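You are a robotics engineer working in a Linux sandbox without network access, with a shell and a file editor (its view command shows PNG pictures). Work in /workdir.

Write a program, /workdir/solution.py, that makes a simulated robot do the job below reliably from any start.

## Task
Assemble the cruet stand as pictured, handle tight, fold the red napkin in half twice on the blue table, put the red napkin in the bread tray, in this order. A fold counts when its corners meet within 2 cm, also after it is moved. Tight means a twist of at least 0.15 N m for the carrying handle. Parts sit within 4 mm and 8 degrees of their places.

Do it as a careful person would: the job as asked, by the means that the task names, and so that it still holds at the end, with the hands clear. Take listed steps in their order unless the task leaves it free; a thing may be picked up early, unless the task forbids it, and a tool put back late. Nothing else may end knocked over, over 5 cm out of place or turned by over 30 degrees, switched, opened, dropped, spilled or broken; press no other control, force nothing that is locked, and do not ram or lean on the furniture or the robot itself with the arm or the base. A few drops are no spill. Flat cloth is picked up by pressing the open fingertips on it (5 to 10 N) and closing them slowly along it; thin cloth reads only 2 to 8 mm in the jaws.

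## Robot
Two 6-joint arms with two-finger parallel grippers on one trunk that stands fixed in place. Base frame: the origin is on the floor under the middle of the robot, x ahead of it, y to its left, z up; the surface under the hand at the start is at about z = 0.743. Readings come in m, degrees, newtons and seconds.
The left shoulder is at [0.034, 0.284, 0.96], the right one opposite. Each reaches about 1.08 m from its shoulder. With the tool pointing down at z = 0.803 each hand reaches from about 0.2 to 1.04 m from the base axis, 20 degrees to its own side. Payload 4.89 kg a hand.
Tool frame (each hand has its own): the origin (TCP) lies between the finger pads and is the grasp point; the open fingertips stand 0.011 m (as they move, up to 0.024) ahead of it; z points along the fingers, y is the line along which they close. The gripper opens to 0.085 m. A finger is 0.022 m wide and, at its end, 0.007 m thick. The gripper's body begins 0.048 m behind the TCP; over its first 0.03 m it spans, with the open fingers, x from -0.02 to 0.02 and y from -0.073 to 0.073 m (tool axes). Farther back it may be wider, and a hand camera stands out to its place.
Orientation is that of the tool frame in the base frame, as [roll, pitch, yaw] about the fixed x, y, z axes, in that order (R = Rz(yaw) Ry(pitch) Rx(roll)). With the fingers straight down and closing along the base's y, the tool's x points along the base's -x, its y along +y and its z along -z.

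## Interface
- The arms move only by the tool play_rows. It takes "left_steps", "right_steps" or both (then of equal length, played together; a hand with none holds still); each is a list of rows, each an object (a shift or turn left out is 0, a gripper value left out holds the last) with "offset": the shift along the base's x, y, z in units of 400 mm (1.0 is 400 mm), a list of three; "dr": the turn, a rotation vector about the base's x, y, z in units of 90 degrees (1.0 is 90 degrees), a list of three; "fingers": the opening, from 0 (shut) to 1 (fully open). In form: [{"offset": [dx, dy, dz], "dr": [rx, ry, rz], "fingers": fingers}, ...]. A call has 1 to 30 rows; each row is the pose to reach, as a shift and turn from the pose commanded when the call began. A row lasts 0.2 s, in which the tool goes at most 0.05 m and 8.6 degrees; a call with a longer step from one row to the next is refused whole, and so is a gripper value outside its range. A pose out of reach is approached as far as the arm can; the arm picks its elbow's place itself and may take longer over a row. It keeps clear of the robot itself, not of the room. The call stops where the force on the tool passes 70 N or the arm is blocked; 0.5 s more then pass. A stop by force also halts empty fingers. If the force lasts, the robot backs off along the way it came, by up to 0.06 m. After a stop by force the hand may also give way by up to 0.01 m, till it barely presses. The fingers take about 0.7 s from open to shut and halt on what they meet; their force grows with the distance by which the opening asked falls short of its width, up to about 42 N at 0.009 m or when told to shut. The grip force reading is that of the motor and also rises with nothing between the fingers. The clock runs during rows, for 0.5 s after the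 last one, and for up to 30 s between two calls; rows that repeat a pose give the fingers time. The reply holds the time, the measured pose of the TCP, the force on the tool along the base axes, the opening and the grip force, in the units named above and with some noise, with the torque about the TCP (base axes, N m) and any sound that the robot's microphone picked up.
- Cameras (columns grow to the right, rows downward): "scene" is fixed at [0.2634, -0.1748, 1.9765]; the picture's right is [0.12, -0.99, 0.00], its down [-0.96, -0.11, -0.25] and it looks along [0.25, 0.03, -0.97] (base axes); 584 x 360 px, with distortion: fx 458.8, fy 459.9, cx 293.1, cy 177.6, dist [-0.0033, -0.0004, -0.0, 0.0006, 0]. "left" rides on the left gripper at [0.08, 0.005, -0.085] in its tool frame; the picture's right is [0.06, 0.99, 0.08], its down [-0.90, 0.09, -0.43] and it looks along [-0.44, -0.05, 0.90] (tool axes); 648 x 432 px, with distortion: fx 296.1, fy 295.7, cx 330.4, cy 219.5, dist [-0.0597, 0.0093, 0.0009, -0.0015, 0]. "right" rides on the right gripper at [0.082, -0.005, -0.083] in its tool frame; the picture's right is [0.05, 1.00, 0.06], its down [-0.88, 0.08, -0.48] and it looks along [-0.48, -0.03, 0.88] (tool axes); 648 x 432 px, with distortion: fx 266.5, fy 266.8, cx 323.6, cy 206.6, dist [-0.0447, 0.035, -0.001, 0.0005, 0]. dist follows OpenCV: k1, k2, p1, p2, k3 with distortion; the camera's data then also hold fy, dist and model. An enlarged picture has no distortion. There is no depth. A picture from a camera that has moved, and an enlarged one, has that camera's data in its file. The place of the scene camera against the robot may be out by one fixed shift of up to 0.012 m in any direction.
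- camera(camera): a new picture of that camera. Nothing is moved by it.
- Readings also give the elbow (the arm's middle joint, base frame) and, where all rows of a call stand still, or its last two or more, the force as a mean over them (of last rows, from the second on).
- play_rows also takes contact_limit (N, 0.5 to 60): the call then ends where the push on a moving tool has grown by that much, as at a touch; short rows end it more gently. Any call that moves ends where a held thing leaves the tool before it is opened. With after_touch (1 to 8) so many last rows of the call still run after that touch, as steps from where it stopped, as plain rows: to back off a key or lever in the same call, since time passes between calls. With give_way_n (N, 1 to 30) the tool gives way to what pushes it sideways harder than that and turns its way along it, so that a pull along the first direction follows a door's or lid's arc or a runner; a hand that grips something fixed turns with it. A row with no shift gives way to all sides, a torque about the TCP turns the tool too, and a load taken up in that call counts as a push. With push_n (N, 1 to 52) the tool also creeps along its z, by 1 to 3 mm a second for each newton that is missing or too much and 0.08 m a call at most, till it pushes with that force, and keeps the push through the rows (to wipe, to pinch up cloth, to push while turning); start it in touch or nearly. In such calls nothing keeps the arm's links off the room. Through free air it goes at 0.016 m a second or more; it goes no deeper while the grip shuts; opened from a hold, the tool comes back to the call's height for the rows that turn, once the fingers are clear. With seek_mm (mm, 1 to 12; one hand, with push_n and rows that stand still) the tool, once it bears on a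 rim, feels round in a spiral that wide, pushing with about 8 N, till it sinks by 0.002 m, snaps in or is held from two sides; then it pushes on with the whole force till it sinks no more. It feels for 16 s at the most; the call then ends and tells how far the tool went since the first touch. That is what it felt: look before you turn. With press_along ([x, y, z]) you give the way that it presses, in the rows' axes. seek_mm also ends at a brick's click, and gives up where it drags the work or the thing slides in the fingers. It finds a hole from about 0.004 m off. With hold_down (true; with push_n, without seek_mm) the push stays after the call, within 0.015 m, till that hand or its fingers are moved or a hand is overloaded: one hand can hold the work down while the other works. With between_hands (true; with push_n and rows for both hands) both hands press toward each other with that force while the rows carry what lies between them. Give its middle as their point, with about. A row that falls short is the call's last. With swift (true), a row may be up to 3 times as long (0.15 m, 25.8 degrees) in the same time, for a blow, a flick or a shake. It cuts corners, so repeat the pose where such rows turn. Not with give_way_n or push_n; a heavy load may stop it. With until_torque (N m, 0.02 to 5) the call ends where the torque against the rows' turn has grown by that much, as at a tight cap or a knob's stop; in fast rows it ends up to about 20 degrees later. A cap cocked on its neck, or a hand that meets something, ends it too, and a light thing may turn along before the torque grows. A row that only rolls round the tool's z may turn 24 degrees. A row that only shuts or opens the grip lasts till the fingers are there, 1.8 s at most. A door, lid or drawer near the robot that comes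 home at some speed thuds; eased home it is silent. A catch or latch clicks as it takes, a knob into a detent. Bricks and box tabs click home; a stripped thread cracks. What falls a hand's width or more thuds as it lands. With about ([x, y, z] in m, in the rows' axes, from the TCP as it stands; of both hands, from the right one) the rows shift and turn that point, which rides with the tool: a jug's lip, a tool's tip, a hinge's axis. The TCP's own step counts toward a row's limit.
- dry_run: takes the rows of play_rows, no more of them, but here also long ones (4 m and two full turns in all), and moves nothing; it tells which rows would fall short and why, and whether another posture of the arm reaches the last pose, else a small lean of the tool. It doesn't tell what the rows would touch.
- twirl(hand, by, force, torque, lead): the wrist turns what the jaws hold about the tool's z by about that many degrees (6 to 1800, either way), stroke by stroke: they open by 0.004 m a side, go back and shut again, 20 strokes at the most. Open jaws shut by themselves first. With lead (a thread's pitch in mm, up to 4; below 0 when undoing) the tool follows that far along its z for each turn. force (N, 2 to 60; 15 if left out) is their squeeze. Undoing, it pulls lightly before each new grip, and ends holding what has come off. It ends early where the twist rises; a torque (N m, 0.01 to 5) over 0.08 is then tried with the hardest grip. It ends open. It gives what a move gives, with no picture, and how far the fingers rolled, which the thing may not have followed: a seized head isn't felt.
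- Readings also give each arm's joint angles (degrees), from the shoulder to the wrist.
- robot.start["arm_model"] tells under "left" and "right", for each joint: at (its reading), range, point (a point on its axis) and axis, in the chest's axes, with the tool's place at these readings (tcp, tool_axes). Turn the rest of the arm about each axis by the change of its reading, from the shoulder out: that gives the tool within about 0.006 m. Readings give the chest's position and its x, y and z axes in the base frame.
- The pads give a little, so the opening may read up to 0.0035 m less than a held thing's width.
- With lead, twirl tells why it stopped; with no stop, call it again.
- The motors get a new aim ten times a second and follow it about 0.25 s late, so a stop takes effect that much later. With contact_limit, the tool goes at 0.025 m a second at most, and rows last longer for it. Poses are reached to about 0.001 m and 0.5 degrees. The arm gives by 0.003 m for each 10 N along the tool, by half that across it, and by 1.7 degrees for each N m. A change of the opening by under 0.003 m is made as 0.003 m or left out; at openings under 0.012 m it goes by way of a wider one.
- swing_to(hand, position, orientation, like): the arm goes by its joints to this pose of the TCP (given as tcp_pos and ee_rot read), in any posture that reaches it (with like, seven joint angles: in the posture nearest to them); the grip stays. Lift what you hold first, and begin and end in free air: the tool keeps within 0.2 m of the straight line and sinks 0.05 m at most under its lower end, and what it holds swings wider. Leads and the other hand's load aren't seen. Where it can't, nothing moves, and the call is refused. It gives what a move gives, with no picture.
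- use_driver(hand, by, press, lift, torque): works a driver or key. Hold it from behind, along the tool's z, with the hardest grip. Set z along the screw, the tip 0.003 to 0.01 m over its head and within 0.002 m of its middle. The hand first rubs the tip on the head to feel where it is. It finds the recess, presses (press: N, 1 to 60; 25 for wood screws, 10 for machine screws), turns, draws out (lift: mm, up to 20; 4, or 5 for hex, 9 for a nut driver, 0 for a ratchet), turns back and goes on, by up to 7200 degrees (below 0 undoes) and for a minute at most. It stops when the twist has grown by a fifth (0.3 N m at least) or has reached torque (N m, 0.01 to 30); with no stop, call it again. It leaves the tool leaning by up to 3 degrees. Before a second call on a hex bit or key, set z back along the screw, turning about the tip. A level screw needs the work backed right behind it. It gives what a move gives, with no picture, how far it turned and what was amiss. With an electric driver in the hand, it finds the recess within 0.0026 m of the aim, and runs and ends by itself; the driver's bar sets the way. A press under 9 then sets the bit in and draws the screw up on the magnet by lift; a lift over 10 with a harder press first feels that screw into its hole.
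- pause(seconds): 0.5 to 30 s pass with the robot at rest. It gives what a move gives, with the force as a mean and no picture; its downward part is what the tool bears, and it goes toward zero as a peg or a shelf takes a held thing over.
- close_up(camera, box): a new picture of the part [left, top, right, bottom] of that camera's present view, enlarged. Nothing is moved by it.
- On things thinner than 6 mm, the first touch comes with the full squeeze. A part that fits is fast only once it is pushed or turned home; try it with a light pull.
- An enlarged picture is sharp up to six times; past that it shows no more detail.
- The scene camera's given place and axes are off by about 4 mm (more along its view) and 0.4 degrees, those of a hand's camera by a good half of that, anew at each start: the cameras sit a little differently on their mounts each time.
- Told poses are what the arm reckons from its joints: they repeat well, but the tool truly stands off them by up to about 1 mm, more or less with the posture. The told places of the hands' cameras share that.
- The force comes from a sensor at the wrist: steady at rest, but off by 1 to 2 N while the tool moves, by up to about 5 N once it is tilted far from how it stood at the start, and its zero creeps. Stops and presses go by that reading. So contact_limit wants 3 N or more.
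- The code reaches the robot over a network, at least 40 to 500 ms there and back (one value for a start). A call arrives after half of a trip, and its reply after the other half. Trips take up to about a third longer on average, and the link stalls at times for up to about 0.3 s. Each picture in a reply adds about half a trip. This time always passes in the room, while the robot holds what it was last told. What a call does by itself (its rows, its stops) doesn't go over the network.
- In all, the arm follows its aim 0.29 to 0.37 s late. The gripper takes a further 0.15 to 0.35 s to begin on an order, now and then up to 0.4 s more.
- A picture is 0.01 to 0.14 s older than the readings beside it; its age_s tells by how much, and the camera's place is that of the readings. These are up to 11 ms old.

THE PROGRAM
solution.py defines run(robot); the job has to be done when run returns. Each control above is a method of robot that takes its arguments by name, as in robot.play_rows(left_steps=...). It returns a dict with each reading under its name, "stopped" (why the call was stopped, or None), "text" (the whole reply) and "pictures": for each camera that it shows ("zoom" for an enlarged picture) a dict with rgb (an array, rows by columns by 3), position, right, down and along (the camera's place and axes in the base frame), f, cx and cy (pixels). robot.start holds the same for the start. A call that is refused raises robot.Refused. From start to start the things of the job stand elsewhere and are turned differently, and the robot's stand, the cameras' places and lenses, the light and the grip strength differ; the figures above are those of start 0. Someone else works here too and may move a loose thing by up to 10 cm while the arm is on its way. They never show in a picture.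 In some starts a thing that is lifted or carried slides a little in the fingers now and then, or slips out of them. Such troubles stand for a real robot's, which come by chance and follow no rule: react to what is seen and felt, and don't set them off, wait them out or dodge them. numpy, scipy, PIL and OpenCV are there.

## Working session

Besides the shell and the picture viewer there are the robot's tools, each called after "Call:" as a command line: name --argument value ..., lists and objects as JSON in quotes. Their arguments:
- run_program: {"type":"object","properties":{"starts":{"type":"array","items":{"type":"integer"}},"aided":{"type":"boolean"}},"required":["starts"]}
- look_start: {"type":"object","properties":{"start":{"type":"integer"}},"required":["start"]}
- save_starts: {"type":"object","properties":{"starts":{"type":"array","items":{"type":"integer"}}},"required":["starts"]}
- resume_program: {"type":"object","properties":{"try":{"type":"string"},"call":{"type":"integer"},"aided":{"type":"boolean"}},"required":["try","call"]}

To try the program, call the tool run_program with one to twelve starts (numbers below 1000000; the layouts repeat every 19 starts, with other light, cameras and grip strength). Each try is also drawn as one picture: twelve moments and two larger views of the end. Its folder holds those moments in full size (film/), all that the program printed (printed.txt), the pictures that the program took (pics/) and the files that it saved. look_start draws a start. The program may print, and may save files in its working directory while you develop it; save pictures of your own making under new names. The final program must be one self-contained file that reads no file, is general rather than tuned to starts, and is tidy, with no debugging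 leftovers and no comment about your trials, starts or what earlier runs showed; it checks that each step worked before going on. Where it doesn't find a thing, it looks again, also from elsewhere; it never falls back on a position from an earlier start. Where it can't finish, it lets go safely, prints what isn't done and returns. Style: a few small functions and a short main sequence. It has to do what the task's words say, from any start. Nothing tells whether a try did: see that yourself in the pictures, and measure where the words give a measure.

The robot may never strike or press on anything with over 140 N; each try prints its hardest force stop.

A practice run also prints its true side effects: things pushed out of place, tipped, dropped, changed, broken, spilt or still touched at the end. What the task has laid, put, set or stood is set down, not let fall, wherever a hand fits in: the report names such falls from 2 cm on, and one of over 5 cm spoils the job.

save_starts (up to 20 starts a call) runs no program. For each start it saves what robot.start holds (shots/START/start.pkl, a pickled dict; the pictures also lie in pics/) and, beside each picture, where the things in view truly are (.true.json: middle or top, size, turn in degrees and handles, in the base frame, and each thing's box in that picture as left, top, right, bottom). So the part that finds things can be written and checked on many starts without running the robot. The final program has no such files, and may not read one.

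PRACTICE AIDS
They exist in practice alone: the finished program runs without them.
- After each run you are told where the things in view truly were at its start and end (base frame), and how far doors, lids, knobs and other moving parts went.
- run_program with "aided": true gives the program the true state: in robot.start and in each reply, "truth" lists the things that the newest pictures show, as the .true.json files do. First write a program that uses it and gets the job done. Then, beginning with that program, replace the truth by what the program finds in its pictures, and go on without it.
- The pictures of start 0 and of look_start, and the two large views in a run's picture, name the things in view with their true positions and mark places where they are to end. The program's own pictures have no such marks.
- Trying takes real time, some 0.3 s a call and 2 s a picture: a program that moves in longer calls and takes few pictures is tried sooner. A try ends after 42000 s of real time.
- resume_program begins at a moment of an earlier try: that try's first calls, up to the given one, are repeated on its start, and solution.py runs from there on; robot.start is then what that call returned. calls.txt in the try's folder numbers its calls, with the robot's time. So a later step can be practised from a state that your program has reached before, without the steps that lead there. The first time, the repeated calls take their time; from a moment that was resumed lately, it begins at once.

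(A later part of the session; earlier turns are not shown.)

```bash
cd /workdir && sed -n 930,1262p solution.py
```

```text
    if kit.rig.attempt or kit.stand is None:
        kit.survey()
    shape = kit.shape(name.split()[-1])
    home = kit.place(name, shape.home)
    put_home(kit, kit.rig.attempt and seated(kit, name, home) or locate(kit, name), home)
    kit.measure_stand(kit.stand)
    require(seated(kit, name, kit.place(name, shape.home)), f"the {name} is not in its place")
    kit.fitted.append((name, shape))


def press_cork(rig, top):
    """Press on a cork with the shut fingertips; tells whether it is felt at its full depth."""
    poses = [tips_at(top + 0.01 * UP, tool(heading(top - SHOULDER[HAND]), lean), 0)
             for lean in (0, 12, 24)]
    pose = max(poses, key=lambda pose: within_reach(HAND, raised(pose, 0.05)))
    require(rig.go(HAND, raised(pose, 0.05, 0)) and rig.go(HAND, pose, contact_limit=8),
            "the way to the cork is blocked")
    push(rig, 8, 5)
    if rig.tips(HAND)[2] > top[2] - 0.006:
        push(rig, 10 if "snap" in rig.heard else 52, 12)
    proud = rig.tips(HAND)[2] - top[2]
    rig.go(HAND, raised(pose, 0.05), step=0.01)
    return -0.005 < proud < (0.005 if "snap" in rig.heard else 0.002)


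def fit_cork(kit, socket):
    """Put a cork in a cruet, unless it has one, and press it home."""
    if kit.rig.attempt:
        kit.survey()
    shape, kit.rig.heard = kit.shape("cork"), ""
    home = kit.place(socket, shape.home)
    cruet = seated(kit, socket, kit.place(socket, kit.shape("cruet").home))
    if cruet:
        home = at_height(cruet.foot, home[2])
        put_home(kit, locate(kit, "cork"), home)
    rise(kit.rig, HAND, kit.z + 0.2)
    require(press_cork(kit.rig, home + shape.levels[-1] * UP), f"the {socket} is not corked")
    kit.fitted.append((socket, shape))


def assemble(rig, table, napkin):
    """Fit all parts; gives the stand's outline."""
    kit = Kit(rig, table, napkin)
    for name in ORDER[:-2]:
        persist(rig, 6, fit_part, kit, name)
    for name in NAMES["cruet"]:
        persist(rig, 6, fit_cork, kit, name)
    park(rig, HAND)
    return kit.stand


# ---------------------------------------------------------------- handling cloth

# How far the cloth stands out over the table's edge, and where the lower fingertip comes up
# under it: outside that edge, and inside the cloth's side.
OVERHANG, BITE_OUT, BITE_IN = 0.027, 0.006, 0.015
# How far beyond the fingertips the cloth's held end comes to lie.
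FLAP = {"left": 0.032, "right": 0.04}
# The sideways lean, in degrees, that keeps the two wrists apart.
SPLAY = {"left": 13, "right": -3}


def front_edge(rig, table):
    """A frame on the table's front edge straight ahead of the robot, measured from above."""
    edge = Box(table.point(-table.size[0] / 2, 0), table.yaw, None)
    edge = edge._replace(centre=edge.point(0, -edge.centre[1]))
    view = look_down(rig, "right", edge.point(0, -0.05 * rig.attempt), 0.3)
    left = np.linspace(-0.25, 0.25, 50)
    offset, strength = scan(cover, view, edge.point(0, left), towards(edge.yaw + 0 * left), 0.03)
    x, agrees = robust_solve(np.c_[1 + 0 * left, -left], offset, 0.001)
    require(np.mean(agrees & (strength > 0.3)) > 0.5, "the table's edge is not found")
    return Box(edge.point(x[0], 0), edge.yaw + np.degrees(x[1]), None)


def cloth_box(views, edge, rough):
    """The box that the napkin fills, near where it should be."""
    grid = rough._replace(size=np.add(rough.size, 0.3)).grid()
    on_table = edge.local(grid)[..., 0] > 0.002
    covered = np.where(on_table, cover_all(views, grid), 0.6)
    box = find_box(covered, span(grid - rough.centre) < 0.12, grid, [rough.size],
                   rough.yaw + np.arange(-20, 21, 2))
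    outside, covered = box.outside(grid)[on_table], covered[on_table]
    require(covered[outside < 0].mean() > 0.9, "the napkin does not lie flat and square")
    if min(box.size) < 0.6 * NAPKIN:
        require(covered[abs(outside - 0.02) < CELL].mean() < 0.22, "the napkin's edges do not meet")
    return box


def find_cloth(rig, edge, rough):
    height = 0.2 + 0.5 * min(rough.size) + 0.02 * rig.attempt
    view = look_down(rig, "right", rough.centre, height, yaw=90)
    return view, cloth_box([view], edge, rough)


def trace(view, point, outward, aside, reach):
    """Move a point outward or inward, in line with the cloth's edge a little to its side."""
    points = point + aside + np.linspace(0, 0.012, 7)[:, None] * level(aside)
    offset, strength = scan(cover, view, points, outward + 0 * points, reach)
    return point + np.median(offset) * outward * (np.median(strength) > 0.25)


def cloth_corner(view, box, ahead, left, reach=0.015):
    """The cloth's corner near that corner of a box."""
    corner = box.point(*np.multiply(box.size, [ahead, left]) / 2)
    normals = ahead * towards(box.yaw), left * towards(box.yaw + 90)
    for inset, (outward, other) in product((reach + 0.005, 0.008), (normals[::-1], normals)):
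        corner = trace(view, corner, outward, -inset * other, inset)
    return corner


def holds_cloth(rig, hands):
    return all(rig.width(hand) > 0.0008 for hand in hands)


def slanted(hand, yaw, lean):
    """The fingers slant toward yaw, one behind the other, with the wrist and camera outward."""
    return tool(yaw, lean) @ turn("x", SPLAY[hand]) @ turn("z", 90 * SIDE[hand])


def scoop(rig, bites, yaw, lean):
    """Bring one finger of each hand up under cloth that overhangs the table, and grip it."""
    def lower_tips(*stations, **options):
        paths = {}
        for hand, bite in bites.items():
            rot = slanted(hand, yaw, lean)
            paths[hand] = [tips_at(bite + ahead * towards(yaw) + up * UP
                                   + SIDE[hand] * width / 2 * rot[:, 1], rot, width)
                           for ahead, up, width in stations]
        require(rig.move(paths, **options), "the table's edge cannot be reached")

    deepest = 0.018 - OPEN * np.sin(np.radians(lean))
    lower_tips((-0.034, 0.16, OPEN), (-0.034, 0.02, OPEN))
    lower_tips((-0.034, deepest + 0.005, OPEN), (-0.01, deepest, OPEN), contact_limit=8)
    closing = np.linspace((0, 0.004, OPEN), (0.01, 0.019, 0.015), 21)
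    lower_tips(*closing, (0.01, 0.019, 0), step=0.008)
    rig.grip(bites, 0)
    require(holds_cloth(rig, bites), "the napkin is not in the fingers")


def slanted_path(hand, spot, yaw, stations, width=None):
    """Poses of the slanted fingertips, each so far ahead of and over a spot and at its lean."""
    return [tips_at(spot + ahead * towards(yaw) + up * UP, slanted(hand, yaw, lean), width)
            for ahead, up, lean in stations]


def lead(rig, spots, yaw, stations, step=0.012):
    """Lead the held napkin through these stations."""
    rig.move({hand: slanted_path(hand, spots[hand], yaw, stations) for hand in spots}, step)
    require(holds_cloth(rig, spots), "the napkin slipped out of the fingers")


def slip_out(rig, spots, yaw, station, ahead):
    """Open the fingers a little and draw them off, so that the flap between them falls flat."""
    stations = np.add(station, [(0, 0, 0)] * 4 + [(ahead, 0.011, 0), (1.3 * ahead, 0.07, 0)])
    rig.move({hand: slanted_path(hand, spots[hand], yaw, stations, 0.022) for hand in spots}, 0.01)


def slide(rig, cloth, end, yaw):
    """Press on the napkin with the open fingertips and move and turn it as a whole."""
    start, degrees = cloth.centre, yaw - cloth.yaw
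    rig.go("right", *(tips_at(start + up * UP, tool(cloth.yaw + 45), OPEN) for up in (0.08, 0.009)))
    rig.call("play_rows", right_steps=[{}] * 14, push_n=5)
    shares = np.r_[np.linspace(0, 1, 4 + int(max(span(end - start) / 0.012, abs(degrees) / 6))), 1]
    rig.call("play_rows", push_n=5, right_steps=[
        {"offset": (share * (end - start) / 0.4).tolist(), "dr": [0, 0, share * degrees / 90]}
        for share in shares])
    rig.shift("right", 0.06 * UP, step=0.02)


def present(rig, edge, cloth, overhang):
    """See that the folded napkin overhangs enough; gives its box and where to grip it."""
    for _ in range(3):
        view, cloth = find_cloth(rig, edge, cloth)
        far, middle = cloth_corner(view, cloth, 1, -1), edge.local(cloth.centre)
        lack = edge.local(far)[0] - cloth.size[0] - 0.008 + overhang + 0.004 * rig.attempt
        if -0.008 < lack < 0.005 and abs(cloth.yaw - edge.yaw) < 7:
            break
        slide(rig, cloth, edge.point(middle[0] - lack, middle[1]), edge.yaw)
    bites = {}
    for hand, side in SIDE.items():
        rim = edge.point(0, edge.local(cloth.point(-middle[0], 0.08 * side))[1])
        rim = trace(view, rim, side * towards(edge.yaw + 90), 0.006 * towards(edge.yaw), 0.015)
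        bites[hand] = Box(rim, edge.yaw, None).point(-BITE_OUT, -BITE_IN * side)
    return cloth, bites


# ---------------------------------------------------------------- folding

def pinch_middle(rig, edge, napkin):
    """Pinch up the napkin at both ends of its middle line, the left hand at the near end."""
    spots = {hand: napkin.point(-0.14 * side, 0) for hand, side in SIDE.items()}
    rots = {hand: max((tool(napkin.yaw, lean) for lean in range(0, 45, 3)), key=lambda rot: all(
        within_reach(hand, tips_at(spots[hand] + [0.01, 0, up], rot), 0.01) for up in (0, 0.17)))
        for hand in SIDE}

    def over(hand, up, aside=0):
        return tips_at(spots[hand] + [0, aside * SIDE[hand], up], rots[hand], 0.04)

    rig.move({hand: [over(hand, 0.22, 0.12), over(hand, 0.14)] for hand in SIDE})
    views = [rig.look(hand) for hand in SIDE]
    require(span(cloth_box(views, edge, napkin).centre - napkin.centre) < 0.012, "the napkin moved")
    for hand, view, inset in zip(SIDE, views, (0.0335, -0.0135)):
        corners = [cloth_corner(view, napkin, -SIDE[hand], left) for left in (1, -1)]
        spots[hand] = napkin._replace(centre=np.mean(corners, 0)).point(inset, -0.0025)
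    require(rig.move({hand: [over(hand, 0.05), over(hand, 0.01)] for hand in SIDE}),
            "the way to the napkin is blocked")
    rig.grip(SIDE, *[0.04] * 9, 0.03, 0.02, 0, 0, push_n=7)
    return spots


def fold_once(rig, edge, napkin, stand):
    """Lift the napkin by its middle line and lay it down double, one end over the table's edge."""
    rough = napkin._replace(centre=at_height(napkin.centre, edge.centre[2]))
    _, napkin = find_cloth(rig, edge, rough)
    clear_of_stand = edge.local(stand.grid())[..., 1].min() - 0.21
    lane = min(clear_of_stand, max(edge.local(napkin.centre)[1] - 0.05, 0))
    spots = pinch_middle(rig, edge, napkin)
    gripped, line = holds_cloth(rig, SIDE), spots["right"] - spots["left"]
    crease = Box(edge.point(0.0335 - OVERHANG, lane + 0.075), edge.yaw + 2, None)

    def laying(hand, ahead):
        rot = rig.pose(hand).rot
        turned = turn("z", crease.yaw - heading(line)) @ rot
        return [tips_at(spots[hand] + 0.17 * UP, rot),
                *(tips_at(crease.point(ahead, -0.185 * share, 0.012 + 0.158 * share), turned)
                  for share in np.linspace(1, 0, 15))]

    if gripped:
        rig.move({"left": laying("left", 0), "right": laying("right", span(line))}, step=0.02)
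    rig.grip(SIDE, 0.045)
    rig.move({hand: [raised(rig.pose(hand), 0.1)] for hand in SIDE}, step=0.03)
    park(rig, "left")
    require(gripped, "the napkin is not in the fingers")
    return Box(crease.point(0.131, -0.075), crease.yaw, (0.325, 0.16))


def fold_again(rig, edge, strip):
    """Take the strip's near corners over the table's edge and lay them on its far corners."""
    strip, bites = present(rig, edge, strip, OVERHANG)
    scoop(rig, bites, edge.yaw, 32)
    lead(rig, bites, edge.yaw, [(0.028, 0.035, 30), (0.08, 0.09, 15), (0.145, 0.12, 0)], 0.02)
    far = Box(cloth_corner(rig.look("right"), strip, 1, -1, 0.02), strip.yaw, None)
    spots = {hand: far.point(-FLAP[hand], BITE_IN) + bites[hand] - bites["right"] for hand in SIDE}
    lead(rig, spots, edge.yaw, [(-0.1, 0.105, 0), (-0.035, 0.055, 0), (0, 0.014, 0)])
    slip_out(rig, spots, edge.yaw, (0, 0.014, 0), 0.03)
    park(rig, "left")
    return Box(far.point(-0.08, 0.08), edge.yaw, (0.16, 0.16))


# ---------------------------------------------------------------- the bread tray

def turn_to_edge(rig, edge, square):
    """Turn the folded napkin so that its four corners stand out over the table's edge."""
    view, square = find_cloth(rig, edge, square)
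    corner = square.local(cloth_corner(view, square, 1, -1))
    lane = edge.local(square.centre)[1]
    goal = edge.point(-corner[1] - OVERHANG - 0.007, np.clip(0.03, lane, lane + 0.08))
    slide(rig, square, goal, edge.yaw - 90)
    return Box(goal, edge.yaw, square.size)


def find_tray(rig, table, middle):
    """The tray's rim, on the table round a point."""
    grid, views = Box(middle, table.yaw, (0.6, 0.7)).grid(), []
    for more in (0, 0.05, -0.05):
        views += [look_down(rig, "right", middle + [more - 0.06, left, 0], 0.38, yaw=90)
                  for left in (0.05, -0.08)]
        covered = cover_all(views, grid) & (table.outside(grid) < -0.01)
        tray = find_box(covered, (grid - middle)[..., 1] < 0.18, grid,
                        np.outer([0.215, 0.23, 0.245], [1, 1]), table.yaw + np.arange(-44, 45, 4))
        view = look_down(rig, "right", tray.centre, 0.38, yaw=tray.yaw + 55)
        tray, share = fit_box(view, tray, 0.015, 0.001)
        if share > 0.5:
            return tray
    raise Failed("the bread tray is not found")


def draw_down(rig, tray):
    """Lower the hanging napkin along a diagonal of the tray, so that it spreads out flat."""
    for slant, yaw in product((1, 0.7, 0.4, 0), (tray.yaw - 128, tray.yaw - 38)):
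        goal = tray.centre + 0.063 * towards(yaw + 167) - 0.016 * UP
        stations = np.multiply([(0.25, 0.26, -25), (0.25, 0.22, -25), (0.16, 0.13, -22),
                                (0.11, 0.08, -10), (0.06, 0.04, 35), (0, 0.016, 40)], (1, 1, slant))
        if all(within_reach("right", pose) for pose in slanted_path("right", goal, yaw, stations)):
            break
    lead(rig, {"right": goal}, yaw, stations[:1], 0.02)
    lead(rig, {"right": goal}, yaw, stations[1:])
    slip_out(rig, {"right": goal}, yaw, stations[-1], -0.026)


def lay_in_tray(rig, table, edge, square, stand):
    """Carry the folded napkin by its four corners and draw it down flat into the tray."""
    _, bites = present(rig, edge, square, OVERHANG + 0.006)
    bite = {"right": Box(bites["right"], edge.yaw, None).point(-0.007, 0.015)}
    scoop(rig, bite, edge.yaw + 55, 40)
    lead(rig, bite, edge.yaw + 55, [(0.02, 0.03, 40), (0.08, 0.12, 30), (0.12, 0.28, 10)], 0.02)
    tray = find_tray(rig, table, edge.point(0.26, edge.local(stand.centre)[1] - 0.6, 0.02))
    draw_down(rig, tray)
    return tray


def lies_in_tray(rig, tray):
    """Whether the napkin's red checks fill a square of its folded size within the tray."""
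    grid = tray._replace(size=tray.size + 0.04).grid()
    view = look_down(rig, "right", tray.centre, 0.3, 0.16, tray.yaw + 90)
    red = log_colour(view, grid) @ [1, -2, 1]
    red = np.nan_to_num(red - np.nanmedian(red))
    checks = grid[ndimage.binary_opening(red > max(np.quantile(red, 0.99) / 2, 0.12), iterations=2)]
    return (len(checks) * CELL ** 2 > 0.0025 and tray.outside(checks).max() < 0
            and max(cv2.minAreaRect(np.float32(checks[:, :2]))[1]) < 0.195)


# ---------------------------------------------------------------- the job

def run(robot):
    rig = Rig(robot)
    to_do = ["assembling the cruet stand", "folding the napkin", "laying it in the bread tray"]
    try:
        table, napkin = persist(rig, 3, find_table, rig)
        stand = assemble(rig, table, napkin)
        to_do.pop(0)
        edge = persist(rig, 3, front_edge, rig, table)
        strip = persist(rig, 4, fold_once, rig, edge, napkin, stand)
        square = persist(rig, 4, fold_again, rig, edge, strip)
        square = persist(rig, 3, turn_to_edge, rig, edge, square)
        to_do.pop(0)
        tray = persist(rig, 4, lay_in_tray, rig, table, edge, square, stand)
        require(lies_in_tray(rig, tray), "the napkin does not lie folded in the tray")
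    except (Failed, robot.Refused) as trouble:
        print(f"Not done: {', '.join(to_do)} ({trouble})")
    for hand in SIDE:
        with suppress(robot.Refused):
            park(rig, hand)
```

Call:
run_program --starts '[3812,3813,3814,3815,3816,3817,3818,5709,5700,5701,5702,5703]'

```text
start 3812: the program ran to its end; ended at 610 s after 287 calls; force stops 0; side effects: none; picture: runs/064_start3812/film.png
truly, at the start (base frame, m): cruet stand middle [0.822, 0.183, 0.75], turned -82.0 degrees; oil cruet middle [0.666, 0.242, 0.777], turned 90.0 degrees; vinegar cruet middle [0.671, 0.356, 0.777], turned 29.0 degrees; salt pot middle [0.693, 0.165, 0.757], turned 68.0 degrees; paprika pot middle [0.779, 0.38, 0.757], turned 81.0 degrees; cork stopper middle [0.808, 0.284, 0.743], turned 171.0 degrees; cork stopper middle [0.733, 0.335, 0.743], turned 34.0 degrees; carrying handle middle [0.913, 0.337, 0.792], turned -107.0 degrees; red napkin middle [0.73, -0.146, 0.732], its own corners [[0.556, 0.014, 0.732], [0.571, -0.309, 0.732], [0.894, -0.3, 0.732], [0.879, 0.023, 0.732]], 100% lying open; blue table top [0.836, -0.12, 0.732], turned -91.0 degrees; bread tray inside top [0.659, -0.434, 0.737], turned -91.0 degrees; red tape gun middle [0.721, 0.554, 0.761], turned 1.0 degrees; craft bottle middle [0.885, 0.589, 0.788], turned -129.0 degrees
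truly, at the end (base frame, m): cruet stand middle [0.821, 0.183, 0.75], turned -80.0 degrees; oil cruet middle [0.844, 0.23, 0.788], turned 89.0 degrees; vinegar cruet middle [0.858, 0.147, 0.788], turned 29.0 degrees; salt pot middle [0.779, 0.218, 0.768], turned 68.0 degrees; paprika pot middle [0.794, 0.136, 0.768], turned 81.0 degrees; cork stopper middle [0.858, 0.147, 0.834], turned 171.0 degrees; cork stopper middle [0.844, 0.23, 0.834], turned 33.0 degrees; carrying handle middle [0.821, 0.183, 0.816], turned 86.0 degrees; red napkin middle [0.652, -0.44, 0.741], its own corners [[0.731, -0.372, 0.74], [0.728, -0.371, 0.74], [0.728, -0.364, 0.738], [0.728, -0.369, 0.737]], 27% lying open; blue table top [0.836, -0.12, 0.732], turned -91.0 degrees; bread tray inside top [0.659, -0.434, 0.737], turned -91.0 degrees; bread tray middle [0.659, -0.434, 0.745], turned -91.0 degrees; red tape gun middle [0.721, 0.554, 0.761], turned 1.0 degrees
truly, parts that move: brown carton right top flap turns from 90 (shut) to 0 (open) degrees: -0 at the start, -0 to -0 on the way, -0 at the end; brown carton back top flap turns from 90 (shut) to 0 (open) degrees: 0 at the start, 0 to 0 on the way, 0 at the end

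start 3813: the program ran to its end; ended at 853 s after 378 calls; force stops 0; side effects: none; picture: runs/064_start3813/film.png
truly, at the start (base frame, m): cruet stand middle [0.808, 0.219, 0.758], turned -96.0 degrees; oil cruet middle [0.629, 0.276, 0.787], turned -94.0 degrees; vinegar cruet middle [0.649, 0.361, 0.787], turned 73.0 degrees; salt pot middle [0.822, 0.354, 0.765], turned -68.0 degrees; paprika pot middle [0.51, 0.164, 0.765], turned -99.0 degrees; cork stopper middle [0.576, 0.225, 0.75], turned -53.0 degrees; cork stopper middle [0.617, 0.439, 0.75], turned -132.0 degrees; carrying handle middle [0.793, 0.418, 0.803], turned -97.0 degrees; red napkin middle [0.679, -0.047, 0.739], its own corners [[0.536, 0.141, 0.739], [0.494, -0.18, 0.739], [0.814, -0.228, 0.739], [0.855, 0.093, 0.739]], 100% lying open; blue table top [0.776, -0.018, 0.738], turned -94.0 degrees; bread tray inside top [0.607, -0.363, 0.744], turned -75.0 degrees; fig jar middle [0.573, 0.687, 0.803], turned 166.0 degrees; bread tray middle [0.607, -0.363, 0.752], turned -75.0 degrees
truly, at the end (base frame, m): cruet stand middle [0.808, 0.22, 0.758], turned -95.0 degrees; oil cruet middle [0.844, 0.261, 0.799], turned -94.0 degrees; vinegar cruet middle [0.836, 0.172, 0.799], turned 76.0 degrees; salt pot middle [0.774, 0.268, 0.777], turned -68.0 degrees; paprika pot middle [0.767, 0.178, 0.777], turned -99.0 degrees; cork stopper middle [0.844, 0.261, 0.848], turned -37.0 degrees; cork stopper middle [0.836, 0.172, 0.848], turned -28.0 degrees; carrying handle middle [0.808, 0.22, 0.829], turned -56.0 degrees; red napkin middle [0.605, -0.365, 0.747], its own corners [[0.657, -0.273, 0.747], [0.657, -0.275, 0.746], [0.66, -0.274, 0.745], [0.661, -0.276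, 0.744]], 27% lying open; blue table top [0.776, -0.018, 0.738], turned -94.0 degrees; bread tray inside top [0.607, -0.363, 0.744], turned -75.0 degrees; bread tray middle [0.607, -0.363, 0.752], turned -75.0 degrees; fig jar middle [0.573, 0.687, 0.803], turned 166.0 degrees
Trying again: the cork is not in the fingers
Trying again: the cork slipped out of the fingers

start 3814: the program ran to its end; ended at 638 s after 314 calls; force stops 0; side effects: none; picture: runs/064_start3814/film.png
truly, at the start (base frame, m): cruet stand middle [0.693, 0.246, 0.749], turned -97.0 degrees; oil cruet middle [0.452, 0.228, 0.777], turned -63.0 degrees; vinegar cruet middle [0.575, 0.329, 0.777], turned -81.0 degrees; salt pot middle [0.526, 0.174, 0.756], turned -92.0 degrees; paprika pot middle [0.471, 0.374, 0.756], turned 50.0 degrees; cork stopper middle [0.569, 0.167, 0.742], turned -152.0 degrees; cork stopper middle [0.446, 0.427, 0.742], turned 109.0 degrees; carrying handle middle [0.722, 0.362, 0.793], turned -68.0 degrees; red napkin middle [0.633, -0.048, 0.731], its own corners [[0.47, 0.123, 0.731], [0.465, -0.2, 0.731], [0.788, -0.212, 0.731], [0.793, 0.111, 0.731]], 100% lying open; blue table top [0.713, -0.01, 0.731], turned -88.0 degrees; bread tray inside top [0.696, -0.346, 0.735], turned -82.0 degrees; red tape gun middle [0.546, 0.634, 0.76], turned 59.0 degrees; cruet leaflet middle [0.899, 0.236, 0.869], turned -89.0 degrees; bread tray middle [0.696, -0.346, 0.743], turned -82.0 degrees
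truly, at the end (base frame, m): cruet stand middle [0.693, 0.247, 0.749], turned -92.0 degrees; oil cruet middle [0.726, 0.288, 0.789], turned -66.0 degrees; vinegar cruet middle [0.723, 0.203, 0.789], turned -82.0 degrees; salt pot middle [0.657, 0.291, 0.768], turned -93.0 degrees; paprika pot middle [0.655, 0.205, 0.768], turned 50.0 degrees; cork stopper middle [0.723, 0.203, 0.836], turned -153.0 degrees; cork stopper middle [0.726, 0.288, 0.836], turned 110.0 degrees; carrying handle middle [0.693, 0.247, 0.818], turned 127.0 degrees; red napkin middle [0.692, -0.349, 0.741], its own corners [[0.757, -0.267, 0.739], [0.754, -0.265, 0.738], [0.76, -0.261, 0.737], [0.759, -0.268, 0.736]], 28% lying open; blue table top [0.713, -0.01, 0.731], turned -88.0 degrees; bread tray inside top [0.696, -0.346, 0.735], turned -82.0 degrees; red tape gun middle [0.546, 0.634, 0.76], turned 59.0 degrees; bread tray middle [0.696, -0.346, 0.743], turned -82.0 degrees
Trying again: the salt pot is not in the fingers

start 3815: the program ran to its end; ended at 698 s after 337 calls; force stops 0; side effects: none; picture: runs/064_start3815/film.png
truly, at the start (base frame, m): cruet stand middle [0.712, 0.246, 0.754], turned -95.0 degrees; oil cruet middle [0.552, 0.168, 0.782], turned -63.0 degrees; vinegar cruet middle [0.626, 0.385, 0.782], turned 21.0 degrees; salt pot middle [0.787, 0.416, 0.761], turned -164.0 degrees; paprika pot middle [0.481, 0.197, 0.761], turned -166.0 degrees; cork stopper middle [0.508, 0.296, 0.746], turned 43.0 degrees; cork stopper middle [0.815, 0.288, 0.746], turned 16.0 degrees; carrying handle middle [0.688, 0.462, 0.798], turned -101.0 degrees; red napkin middle [0.666, -0.047, 0.735], its own corners [[0.5, 0.121, 0.736],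 [0.5, -0.202, 0.736], [0.823, -0.209, 0.736], [0.823, 0.115, 0.736]], 100% lying open; blue table top [0.749, -0.012, 0.735], turned -88.0 degrees; bread tray inside top [0.684, -0.354, 0.74], turned -77.0 degrees; bread tray middle [0.684, -0.354, 0.747], turned -77.0 degrees; cruet leaflet middle [0.938, 0.277, 0.868], turned -88.0 degrees
truly, at the end (base frame, m): cruet stand middle [0.714, 0.247, 0.754], turned -101.0 degrees; oil cruet middle [0.753, 0.284, 0.794], turned -63.0 degrees; vinegar cruet middle [0.738, 0.198, 0.794], turned 20.0 degrees; salt pot middle [0.686, 0.296, 0.773], turned -165.0 degrees; paprika pot middle [0.669, 0.211, 0.773], turned -166.0 degrees; cork stopper middle [0.738, 0.198, 0.842], turned 172.0 degrees; cork stopper middle [0.753, 0.284, 0.842], turned 26.0 degrees; carrying handle middle [0.714, 0.247, 0.824], turned -145.0 degrees; red napkin middle [0.683, -0.359, 0.744], its own corners [[0.732, -0.267, 0.743], [0.736, -0.269, 0.742], [0.74, -0.268, 0.741], [0.737, -0.271, 0.74]], 27% lying open; blue table top [0.749, -0.012, 0.735], turned -88.0 degrees; bread tray inside top [0.684, -0.354, 0.74], turned -77.0 degrees; tumbler middle [0.467, 0.656, 0.781], turned -141.0 degrees; red tape gun middle [0.61, 0.63, 0.764], turned 70.0 degrees; bread tray middle [0.684, -0.354, 0.747], turned -77.0 degrees; syrup bottle middle [0.739, 0.64, 0.801], turned 166.0 degrees
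truly, parts that move: brown carton right top flap turns from 90 (shut) to 0 (open) degrees: -0 at the start, -0 to -0 on the way, -0 at the end; brown carton back top flap turns from 90 (shut) to 0 (open) degrees: 0 at the start, 0 to 0 on the way, 0 at the end
Trying again: the cork slipped out of the fingers

start 3816: the program ran to its end; ended at 622 s after 282 calls; force stops 0; side effects: none; picture: runs/064_start3816/film.png
truly, at the start (base frame, m): cruet stand middle [0.73, 0.119, 0.759], turned -86.0 degrees; oil cruet middle [0.466, 0.137, 0.788], turned 18.0 degrees; vinegar cruet middle [0.664, 0.331, 0.788], turned 19.0 degrees; salt pot middle [0.612, 0.182, 0.766], turned 172.0 degrees; paprika pot middle [0.615, 0.245, 0.766], turned -148.0 degrees; cork stopper middle [0.608, 0.084, 0.752], turned -63.0 degrees; cork stopper middle [0.607, 0.358, 0.752], turned 164.0 degrees; carrying handle middle [0.681, 0.254, 0.803], turned -78.0 degrees; red napkin middle [0.658, -0.156, 0.741], its own corners [[0.5, 0.02, 0.741], [0.484, -0.303, 0.741], [0.806, -0.325, 0.741], [0.822, -0.002, 0.741]], 100% lying open; blue table top [0.74, -0.119, 0.74], turned -94.0 degrees; bread tray inside top [0.618, -0.486, 0.746], turned -86.0 degrees
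truly, at the end (base frame, m): cruet stand middle [0.73, 0.12, 0.759], turned -82.0 degrees; oil cruet middle [0.756, 0.166, 0.799], turned 23.0 degrees; vinegar cruet middle [0.768, 0.081, 0.799], turned 14.0 degrees; salt pot middle [0.688, 0.158, 0.778], turned 172.0 degrees; paprika pot middle [0.699, 0.071, 0.778], turned -148.0 degrees; cork stopper middle [0.768, 0.081, 0.847], turned -61.0 degrees; cork stopper middle [0.756, 0.166, 0.847], turned 165.0 degrees; carrying handle middle [0.73, 0.12, 0.829], turned 63.0 degrees; red napkin middle [0.615, -0.489, 0.75], its own corners [[0.683, -0.408, 0.749], [0.682, -0.41, 0.748], [0.684, -0.407, 0.747], [0.686, -0.412, 0.746]], 27% lying open; blue table top [0.74, -0.119, 0.74], turned -94.0 degrees; bread tray inside top [0.618, -0.486, 0.746], turned -86.0 degrees; bread tray middle [0.618, -0.486, 0.754], turned -86.0 degrees; red tape gun middle [0.693, 0.593, 0.769], turned -5.0 degrees
truly, parts that move: brown carton right bottom flap turns from 90 (shut) to 0 (open) degrees: -0 at the start, -0 to -0 on the way, -0 at the end

start 3817: the program ran to its end; ended at 627 s after 288 calls; force stops 0; side effects: none; picture: runs/064_start3817/film.png
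truly, at the start (base frame, m): cruet stand middle [0.787, 0.253, 0.756], turned -45.0 degrees; oil cruet middle [0.874, 0.432, 0.785], turned 78.0 degrees; vinegar cruet middle [0.572, 0.368, 0.785], turned -47.0 degrees; salt pot middle [0.598, 0.198, 0.764], turned -124.0 degrees; paprika pot middle [0.667, 0.437, 0.764], turned 159.0 degrees; cork stopper middle [0.596, 0.269, 0.749], turned 175.0 degrees; cork stopper middle [0.542, 0.229, 0.749], turned -105.0 degrees; carrying handle middle [0.794, 0.402, 0.8], turned -55.0 degrees; red napkin middle [0.724, -0.051, 0.738], its own corners [[0.573, 0.132, 0.738], [0.544, -0.19, 0.738], [0.865, -0.226, 0.738], [0.894, 0.096, 0.738]], 100% lying open; blue table top [0.806, -0.015, 0.738], turned -91.0 degrees; bread tray inside top [0.724, -0.34, 0.743], turned -94.0 degrees; tumbler middle [0.622, 0.66, 0.784], turned 26.0 degrees; red tape gun middle [0.75, 0.701, 0.767], turned -42.0 degrees; bread tray middle [0.724, -0.34, 0.75], turned -94.0 degrees
truly, at the end (base frame, m): cruet stand middle [0.788, 0.253, 0.756], turned -46.0 degrees; oil cruet middle [0.78, 0.307, 0.796], turned 78.0 degrees; vinegar cruet middle [0.841, 0.244, 0.796], turned -47.0 degrees; salt pot middle [0.731, 0.26, 0.775], turned -125.0 degrees; paprika pot middle [0.791, 0.198, 0.775], turned 159.0 degrees; cork stopper middle [0.841, 0.244, 0.844], turned 175.0 degrees; cork stopper middle [0.78, 0.307, 0.844], turned -105.0 degrees; carrying handle middle [0.788, 0.253, 0.826], turned 110.0 degrees; red napkin middle [0.722, -0.341, 0.747], its own corners [[0.804, -0.273, 0.746], [0.803, -0.273, 0.745], [0.807, -0.273, 0.744], [0.803, -0.275, 0.743]], 27% lying open; blue table top [0.806, -0.015, 0.738], turned -91.0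 degrees; bread tray inside top [0.724, -0.34, 0.743], turned -94.0 degrees; tumbler middle [0.622, 0.66, 0.784], turned 26.0 degrees; bread tray middle [0.724, -0.34, 0.75], turned -94.0 degrees

start 3818: the program ran to its end; ended at 595 s after 287 calls; force stops 0; side effects: none; picture: runs/064_start3818/film.png
truly, at the start (base frame, m): cruet stand middle [0.811, 0.261, 0.753], turned 86.0 degrees; oil cruet middle [0.925, 0.454, 0.78], turned 138.0 degrees; vinegar cruet middle [0.784, 0.437, 0.78], turned -35.0 degrees; salt pot middle [0.624, 0.268, 0.76], turned -4.0 degrees; paprika pot middle [0.706, 0.268, 0.76], turned 50.0 degrees; cork stopper middle [0.693, 0.35, 0.746], turned -9.0 degrees; cork stopper middle [0.614, 0.385, 0.746], turned 142.0 degrees; carrying handle middle [0.801, 0.39, 0.795], turned -80.0 degrees; red napkin middle [0.792, -0.049, 0.736], its own corners [[0.637, 0.129, 0.736], [0.617, -0.193, 0.736], [0.938, -0.22, 0.736], [0.958, 0.103, 0.736]], 100% lying open; blue table top [0.878, -0.014, 0.736], turned -91.0 degrees; bread tray inside top [0.799, -0.356, 0.74], turned -115.0 degrees; syrup bottle middle [0.633, 0.662, 0.801], turned 96.0 degrees; red tape gun middle [0.773, 0.667, 0.764], turned 40.0 degrees; bread tray middle [0.799, -0.356, 0.747], turned -115.0 degrees; cruet leaflet middle [1.072, 0.249, 0.872], turned -94.0 degrees
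truly, at the end (base frame, m): cruet stand middle [0.81, 0.26, 0.753], turned 91.0 degrees; oil cruet middle [0.78, 0.219, 0.792], turned 139.0 degrees; vinegar cruet middle [0.779, 0.301, 0.792], turned -35.0 degrees; salt pot middle [0.845, 0.221, 0.772], turned -4.0 degrees; paprika pot middle [0.842, 0.303, 0.772], turned -49.0 degrees; cork stopper middle [0.779, 0.301, 0.837], turned -9.0 degrees; cork stopper middle [0.78, 0.219, 0.837], turned 141.0 degrees; carrying handle middle [0.81, 0.26, 0.82], turned -15.0 degrees; red napkin middle [0.797, -0.359, 0.745], its own corners [[0.888, -0.324, 0.744], [0.889, -0.324, 0.743], [0.893, -0.317, 0.741], [0.894, -0.323, 0.741]], 25% lying open; blue table top [0.878, -0.014, 0.736], turned -91.0 degrees; bread tray inside top [0.799, -0.356, 0.74], turned -115.0 degrees; syrup bottle middle [0.633, 0.662, 0.801], turned 96.0 degrees
truly, parts that move: brown carton right wall turns from 90 (shut) to 0 (open) degrees: 2 at the start, 2 to 2 on the way, 2 at the end; brown carton right bottom flap turns from 90 (shut) to 0 (open) degrees: -0 at the start, -0 to -0 on the way, -0 at the end; brown carton back top flap turns from 90 (shut) to 0 (open) degrees: 0 at the start, 0 to 0 on the way, 0 at the end; brown carton back wall turns from 90 (shut) to 0 (open) degrees: 178 at the start, 178 to 178 on the way, 178 at the end

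start 5709: the program ran to its end; ended at 1402 s after 586 calls; force stops 0; side effects: none; picture: runs/064_start5709/film.png
truly, at the start (base frame, m): cruet stand middle [0.83, 0.075, 0.75], turned -95.0 degrees; oil cruet middle [0.664, 0.243, 0.777], turned -141.0 degrees; vinegar cruet middle [0.879, 0.33, 0.777], turned 54.0 degrees; salt pot middle [0.653, 0.345, 0.757], turned 57.0 degrees; paprika pot middle [0.633, 0.146, 0.757], turned 168.0 degrees; cork stopper middle [0.581, 0.061, 0.743], turned 173.0 degrees; cork stopper middle [0.627, 0.057, 0.743], turned -141.0 degrees; carrying handle middle [0.785, 0.281, 0.791], turned -88.0 degrees; red napkin middle [0.743, -0.179, 0.732], its own corners [[0.583, -0.005, 0.733], [0.571, -0.328, 0.733], [0.894, -0.346, 0.733], [0.906, -0.023, 0.733]], 100% lying open; blue table top [0.825, -0.15, 0.732], turned -93.0 degrees; bread tray inside top [0.755, -0.467, 0.737], turned -94.0 degrees; red tape gun middle [0.779, 0.474, 0.761], turned -4.0 degrees; bread tray middle [0.755, -0.467, 0.745], turned -94.0 degrees
truly, at the end (base frame, m): cruet stand middle [0.83, 0.074, 0.75], turned -88.0 degrees; oil cruet middle [0.857, 0.115, 0.788], turned -142.0 degrees; vinegar cruet middle [0.86, 0.034, 0.788], turned 54.0 degrees; salt pot middle [0.794, 0.113, 0.768], turned 60.0 degrees; paprika pot middle [0.796, 0.033, 0.768], turned 167.0 degrees; cork stopper middle [0.611, -0.024, 0.742], turned -155.0 degrees; cork stopper middle [0.857, 0.115, 0.833], turned -141.0 degrees; carrying handle middle [0.83, 0.074, 0.816], turned -141.0 degrees; red napkin middle [0.743, -0.179, 0.732], its own corners [[0.583, -0.005, 0.733], [0.571, -0.328, 0.733], [0.894, -0.346, 0.733],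 [0.906, -0.023, 0.733]], 100% lying open; blue table top [0.825, -0.15, 0.732], turned -93.0 degrees; bread tray inside top [0.755, -0.467, 0.737], turned -94.0 degrees; bread tray middle [0.755, -0.467, 0.745], turned -94.0 degrees
truly, parts that move: brown carton right bottom flap turns from 90 (shut) to 0 (open) degrees: -0 at the start, -0 to -0 on the way, -0 at the end; brown carton right wall turns from 90 (shut) to 0 (open) degrees: 2 at the start, 2 to 2 on the way, 2 at the end; brown carton back bottom flap turns from 90 (shut) to 0 (open) degrees: 0 at the start, 0 to 0 on the way, 0 at the end; brown carton back wall turns from 90 (shut) to 0 (open) degrees: 178 at the start, 178 to 178 on the way, 178 at the end; brown carton right top flap turns from 90 (shut) to 0 (open) degrees: -0 at the start, -0 to -0 on the way, -0 at the end; brown carton back top flap turns from 90 (shut) to 0 (open) degrees: 0 at the start, 0 to 0 on the way, 0 at the end
Trying again: the handle slipped out of the fingers
Trying again: the cork slipped out of the fingers
Trying again: the cork is no longer where it was
Trying again: the cork is no longer where it was
Trying again: the cork is not found
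Trying again: the cork is not found
Trying again: the cork is not found
Not done: assembling the cruet stand, folding the napkin, laying it in the bread tray (the cork is no longer where it was)

start 5700: the program ran to its end; ended at 562 s after 279 calls; force stops 0; side effects: none; picture: runs/064_start5700/film.png
truly, at the start (base frame, m): cruet stand middle [0.725, 0.13, 0.761], turned -89.0 degrees; oil cruet middle [0.518, 0.238, 0.79], turned -88.0 degrees; vinegar cruet middle [0.522, 0.064, 0.79], turned -60.0 degrees; salt pot middle [0.473, 0.335, 0.769], turned -161.0 degrees; paprika pot middle [0.745, 0.257, 0.769], turned -8.0 degrees; cork stopper middle [0.603, 0.098, 0.754], turned -31.0 degrees; cork stopper middle [0.55, 0.143, 0.754], turned 101.0 degrees; carrying handle middle [0.686, 0.255, 0.805], turned -67.0 degrees; red napkin middle [0.599, -0.171, 0.743], its own corners [[0.443, 0.006, 0.744], [0.425, -0.316, 0.744], [0.747, -0.342, 0.744], [0.765, -0.019, 0.744]], 100% lying open; blue table top [0.711, -0.152, 0.743], turned -93.0 degrees; bread tray inside top [0.647, -0.499, 0.748], turned -109.0 degrees; bread tray middle [0.647, -0.499, 0.756], turned -109.0 degrees; red tape gun middle [0.634, 0.468, 0.772], turned 8.0 degrees; cruet leaflet middle [0.928, 0.116, 0.874], turned -93.0 degrees
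truly, at the end (base frame, m): cruet stand middle [0.725, 0.13, 0.761], turned -89.0 degrees; oil cruet middle [0.756, 0.173, 0.801], turned -89.0 degrees; vinegar cruet middle [0.757, 0.087, 0.801], turned -60.0 degrees; salt pot middle [0.689, 0.172, 0.78], turned -161.0 degrees; paprika pot middle [0.69, 0.087, 0.78], turned 21.0 degrees; cork stopper middle [0.757, 0.087, 0.849], turned -31.0 degrees; cork stopper middle [0.756, 0.173, 0.849], turned 101.0 degrees; carrying handle middle [0.725, 0.13, 0.831], turned 40.0 degrees; red napkin middle [0.642, -0.499, 0.754], its own corners [[0.739, -0.457, 0.751], [0.734, -0.454, 0.751], [0.742, -0.454, 0.749], [0.742, -0.461, 0.749]], 27% lying open; blue table top [0.711, -0.152, 0.743], turned -93.0 degrees; bread tray inside top [0.647, -0.499, 0.748], turned -109.0 degrees; red tape gun middle [0.634, 0.468, 0.772], turned 8.0 degrees; bread tray middle [0.647, -0.499, 0.756], turned -109.0 degrees; tumbler middle [0.794, 0.557, 0.789], turned -8.0 degrees
truly, parts that move: brown carton right bottom flap turns from 90 (shut) to 0 (open) degrees: -0 at the start, -0 to -0 on the way, -0 at the end; brown carton back bottom flap turns from 90 (shut) to 0 (open) degrees: 0 at the start, 0 to 0 on the way, 0 at the end; brown carton right wall turns from 90 (shut) to 0 (open) degrees: 2 at the start, 2 to 2 on the way, 2 at the end

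start 5701: the program ran to its end; ended at 591 s after 283 calls; force stops 0; side effects: none; picture: runs/064_start5701/film.png
truly, at the start (base frame, m): cruet stand middle [0.857, 0.208, 0.753], turned -96.0 degrees; oil cruet middle [0.894, 0.345, 0.782], turned 122.0 degrees; vinegar cruet middle [0.723, 0.259, 0.782], turned 52.0 degrees; salt pot middle [0.661, 0.138, 0.761], turned 50.0 degrees; paprika pot middle [0.645, 0.358, 0.761], turned -146.0 degrees; cork stopper middle [0.733, 0.132, 0.746], turned 115.0 degrees; cork stopper middle [0.585, 0.222, 0.746], turned -66.0 degrees; carrying handle middle [0.817, 0.378, 0.798], turned -111.0 degrees; red napkin middle [0.766, -0.105, 0.735], its own corners [[0.603, 0.066, 0.735], [0.597, -0.256, 0.735], [0.92, -0.269, 0.735], [0.926, 0.054, 0.735]], 100% lying open; blue table top [0.85, -0.074, 0.735], turned -92.0 degrees; bread tray inside top [0.709, -0.395, 0.74], turned -107.0 degrees; bread tray middle [0.709, -0.395, 0.747], turned -107.0 degrees
truly, at the end (base frame, m): cruet stand middle [0.849, 0.205, 0.753], turned -99.0 degrees; oil cruet middle [0.887, 0.243, 0.794], turned 120.0 degrees; vinegar cruet middle [0.874, 0.158, 0.794], turned 51.0 degrees; salt pot middle [0.819, 0.254, 0.773], turned 47.0 degrees; paprika pot middle [0.805, 0.169, 0.773], turned -147.0 degrees; cork stopper middle [0.874, 0.158, 0.841], turned 122.0 degrees; cork stopper middle [0.887, 0.243, 0.841], turned -66.0 degrees; carrying handle middle [0.849, 0.205, 0.823], turned -62.0 degrees; red napkin middle [0.706, -0.399, 0.743], its own corners [[0.794, -0.347, 0.743], [0.795, -0.35, 0.742], [0.795, -0.347, 0.741], [0.797, -0.35, 0.74]], 26% lying open; blue table top [0.85, -0.074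, 0.735], turned -92.0 degrees; bread tray inside top [0.709, -0.395, 0.74], turned -107.0 degrees; bread tray middle [0.709, -0.395, 0.747], turned -107.0 degrees; red tape gun middle [0.727, 0.619, 0.764], turned 23.0 degrees

start 5702: the program ran to its end; ended at 652 s after 329 calls; force stops 0; side effects: none; picture: runs/064_start5702/film.png
truly, at the start (base frame, m): cruet stand middle [0.687, 0.37, 0.769], turned -83.0 degrees; oil cruet middle [0.705, 0.52, 0.798], turned 128.0 degrees; vinegar cruet middle [0.489, 0.51, 0.798], turned 34.0 degrees; salt pot middle [0.565, 0.426, 0.776], turned -132.0 degrees; paprika pot middle [0.548, 0.283, 0.776], turned 109.0 degrees; cork stopper middle [0.488, 0.265, 0.761], turned 48.0 degrees; cork stopper middle [0.562, 0.523, 0.761], turned 104.0 degrees; carrying handle middle [0.631, 0.531, 0.814], turned -127.0 degrees; red napkin middle [0.599, 0.043, 0.75], its own corners [[0.414, 0.189, 0.75], [0.454, -0.131, 0.75], [0.775, -0.097, 0.75], [0.735, 0.223, 0.75]], 100% lying open; blue table top [0.686, 0.08, 0.749], turned -87.0 degrees; bread tray inside top [0.628, -0.26, 0.754], turned -73.0 degrees; cruet leaflet middle [0.873, 0.37, 0.881], turned -87.0 degrees; bread tray middle [0.628, -0.26, 0.762], turned -73.0 degrees; red tape gun middle [0.525, 0.778, 0.778], turned -19.0 degrees
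truly, at the end (base frame, m): cruet stand middle [0.686, 0.37, 0.769], turned -82.0 degrees; oil cruet middle [0.713, 0.42, 0.81], turned 127.0 degrees; vinegar cruet middle [0.725, 0.331, 0.81], turned 33.0 degrees; salt pot middle [0.643, 0.411, 0.789], turned -133.0 degrees; paprika pot middle [0.655, 0.322, 0.789], turned 110.0 degrees; cork stopper middle [0.713, 0.42, 0.86], turned 58.0 degrees; carrying handle middle [0.686, 0.37, 0.841], turned -35.0 degrees; red napkin middle [0.626, -0.261, 0.759], its own corners [[0.668, -0.168, 0.759], [0.673, -0.169, 0.757], [0.678, -0.169, 0.756], [0.68, -0.175, 0.755]], 27% lying open; blue table top [0.686, 0.08, 0.749], turned -87.0 degrees; bread tray inside top [0.628, -0.26, 0.754], turned -73.0 degrees; bread tray middle [0.628, -0.26, 0.762], turned -73.0 degrees; red tape gun middle [0.525, 0.778, 0.778], turned -19.0 degrees
Trying again: the cork slipped out of the fingers

start 5703: the program ran to its end; ended at 601 s after 283 calls; force stops 0; side effects: none; picture: runs/064_start5703/film.png
truly, at the start (base frame, m): cruet stand middle [0.766, 0.242, 0.765], turned -93.0 degrees; oil cruet middle [0.637, 0.208, 0.795], turned -175.0 degrees; vinegar cruet middle [0.552, 0.315, 0.795], turned -93.0 degrees; salt pot middle [0.508, 0.183, 0.773], turned -155.0 degrees; paprika pot middle [0.619, 0.441, 0.773], turned -171.0 degrees; cork stopper middle [0.474, 0.315, 0.758], turned 163.0 degrees; cork stopper middle [0.543, 0.399, 0.758], turned 164.0 degrees; carrying handle middle [0.72, 0.397, 0.811], turned -141.0 degrees; red napkin middle [0.681, -0.067, 0.747], its own corners [[0.509, 0.095, 0.747], [0.521, -0.228, 0.747], [0.844, -0.222, 0.747], [0.832, 0.101, 0.747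]], 100% lying open; blue table top [0.76, -0.032, 0.746], turned -89.0 degrees; bread tray inside top [0.745, -0.386, 0.751], turned -66.0 degrees; craft bottle middle [0.514, 0.587, 0.802], turned 176.0 degrees; bread tray middle [0.745, -0.386, 0.758], turned -66.0 degrees; cruet leaflet middle [0.957, 0.239, 0.883], turned -89.0 degrees; red tape gun middle [0.602, 0.654, 0.775], turned -26.0 degrees
truly, at the end (base frame, m): cruet stand middle [0.766, 0.241, 0.765], turned -84.0 degrees; oil cruet middle [0.792, 0.289, 0.807], turned -174.0 degrees; vinegar cruet middle [0.803, 0.201, 0.807], turned -93.0 degrees; salt pot middle [0.724, 0.282, 0.785], turned -155.0 degrees; paprika pot middle [0.733, 0.193, 0.785], turned -171.0 degrees; cork stopper middle [0.792, 0.289, 0.856], turned 163.0 degrees; cork stopper middle [0.803, 0.201, 0.856], turned 164.0 degrees; carrying handle middle [0.766, 0.241, 0.837], turned 68.0 degrees; red napkin middle [0.744, -0.391, 0.754], its own corners [[0.78, -0.292, 0.754], [0.779, -0.293, 0.753], [0.779, -0.292, 0.752], [0.786, -0.296, 0.752]], 27% lying open; blue table top [0.76, -0.032, 0.746], turned -89.0 degrees; bread tray inside top [0.745, -0.386, 0.751], turned -66.0 degrees; craft bottle middle [0.514, 0.587, 0.802], turned 176.0 degrees; red tape gun middle [0.602, 0.654, 0.775], turned -26.0 degrees; bread tray middle [0.745, -0.386, 0.758], turned -66.0 degrees
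truly, parts that move: brown carton right bottom flap turns from 90 (shut) to 0 (open) degrees: -0 at the start, -0 to -0 on the way, -0 at the end
```

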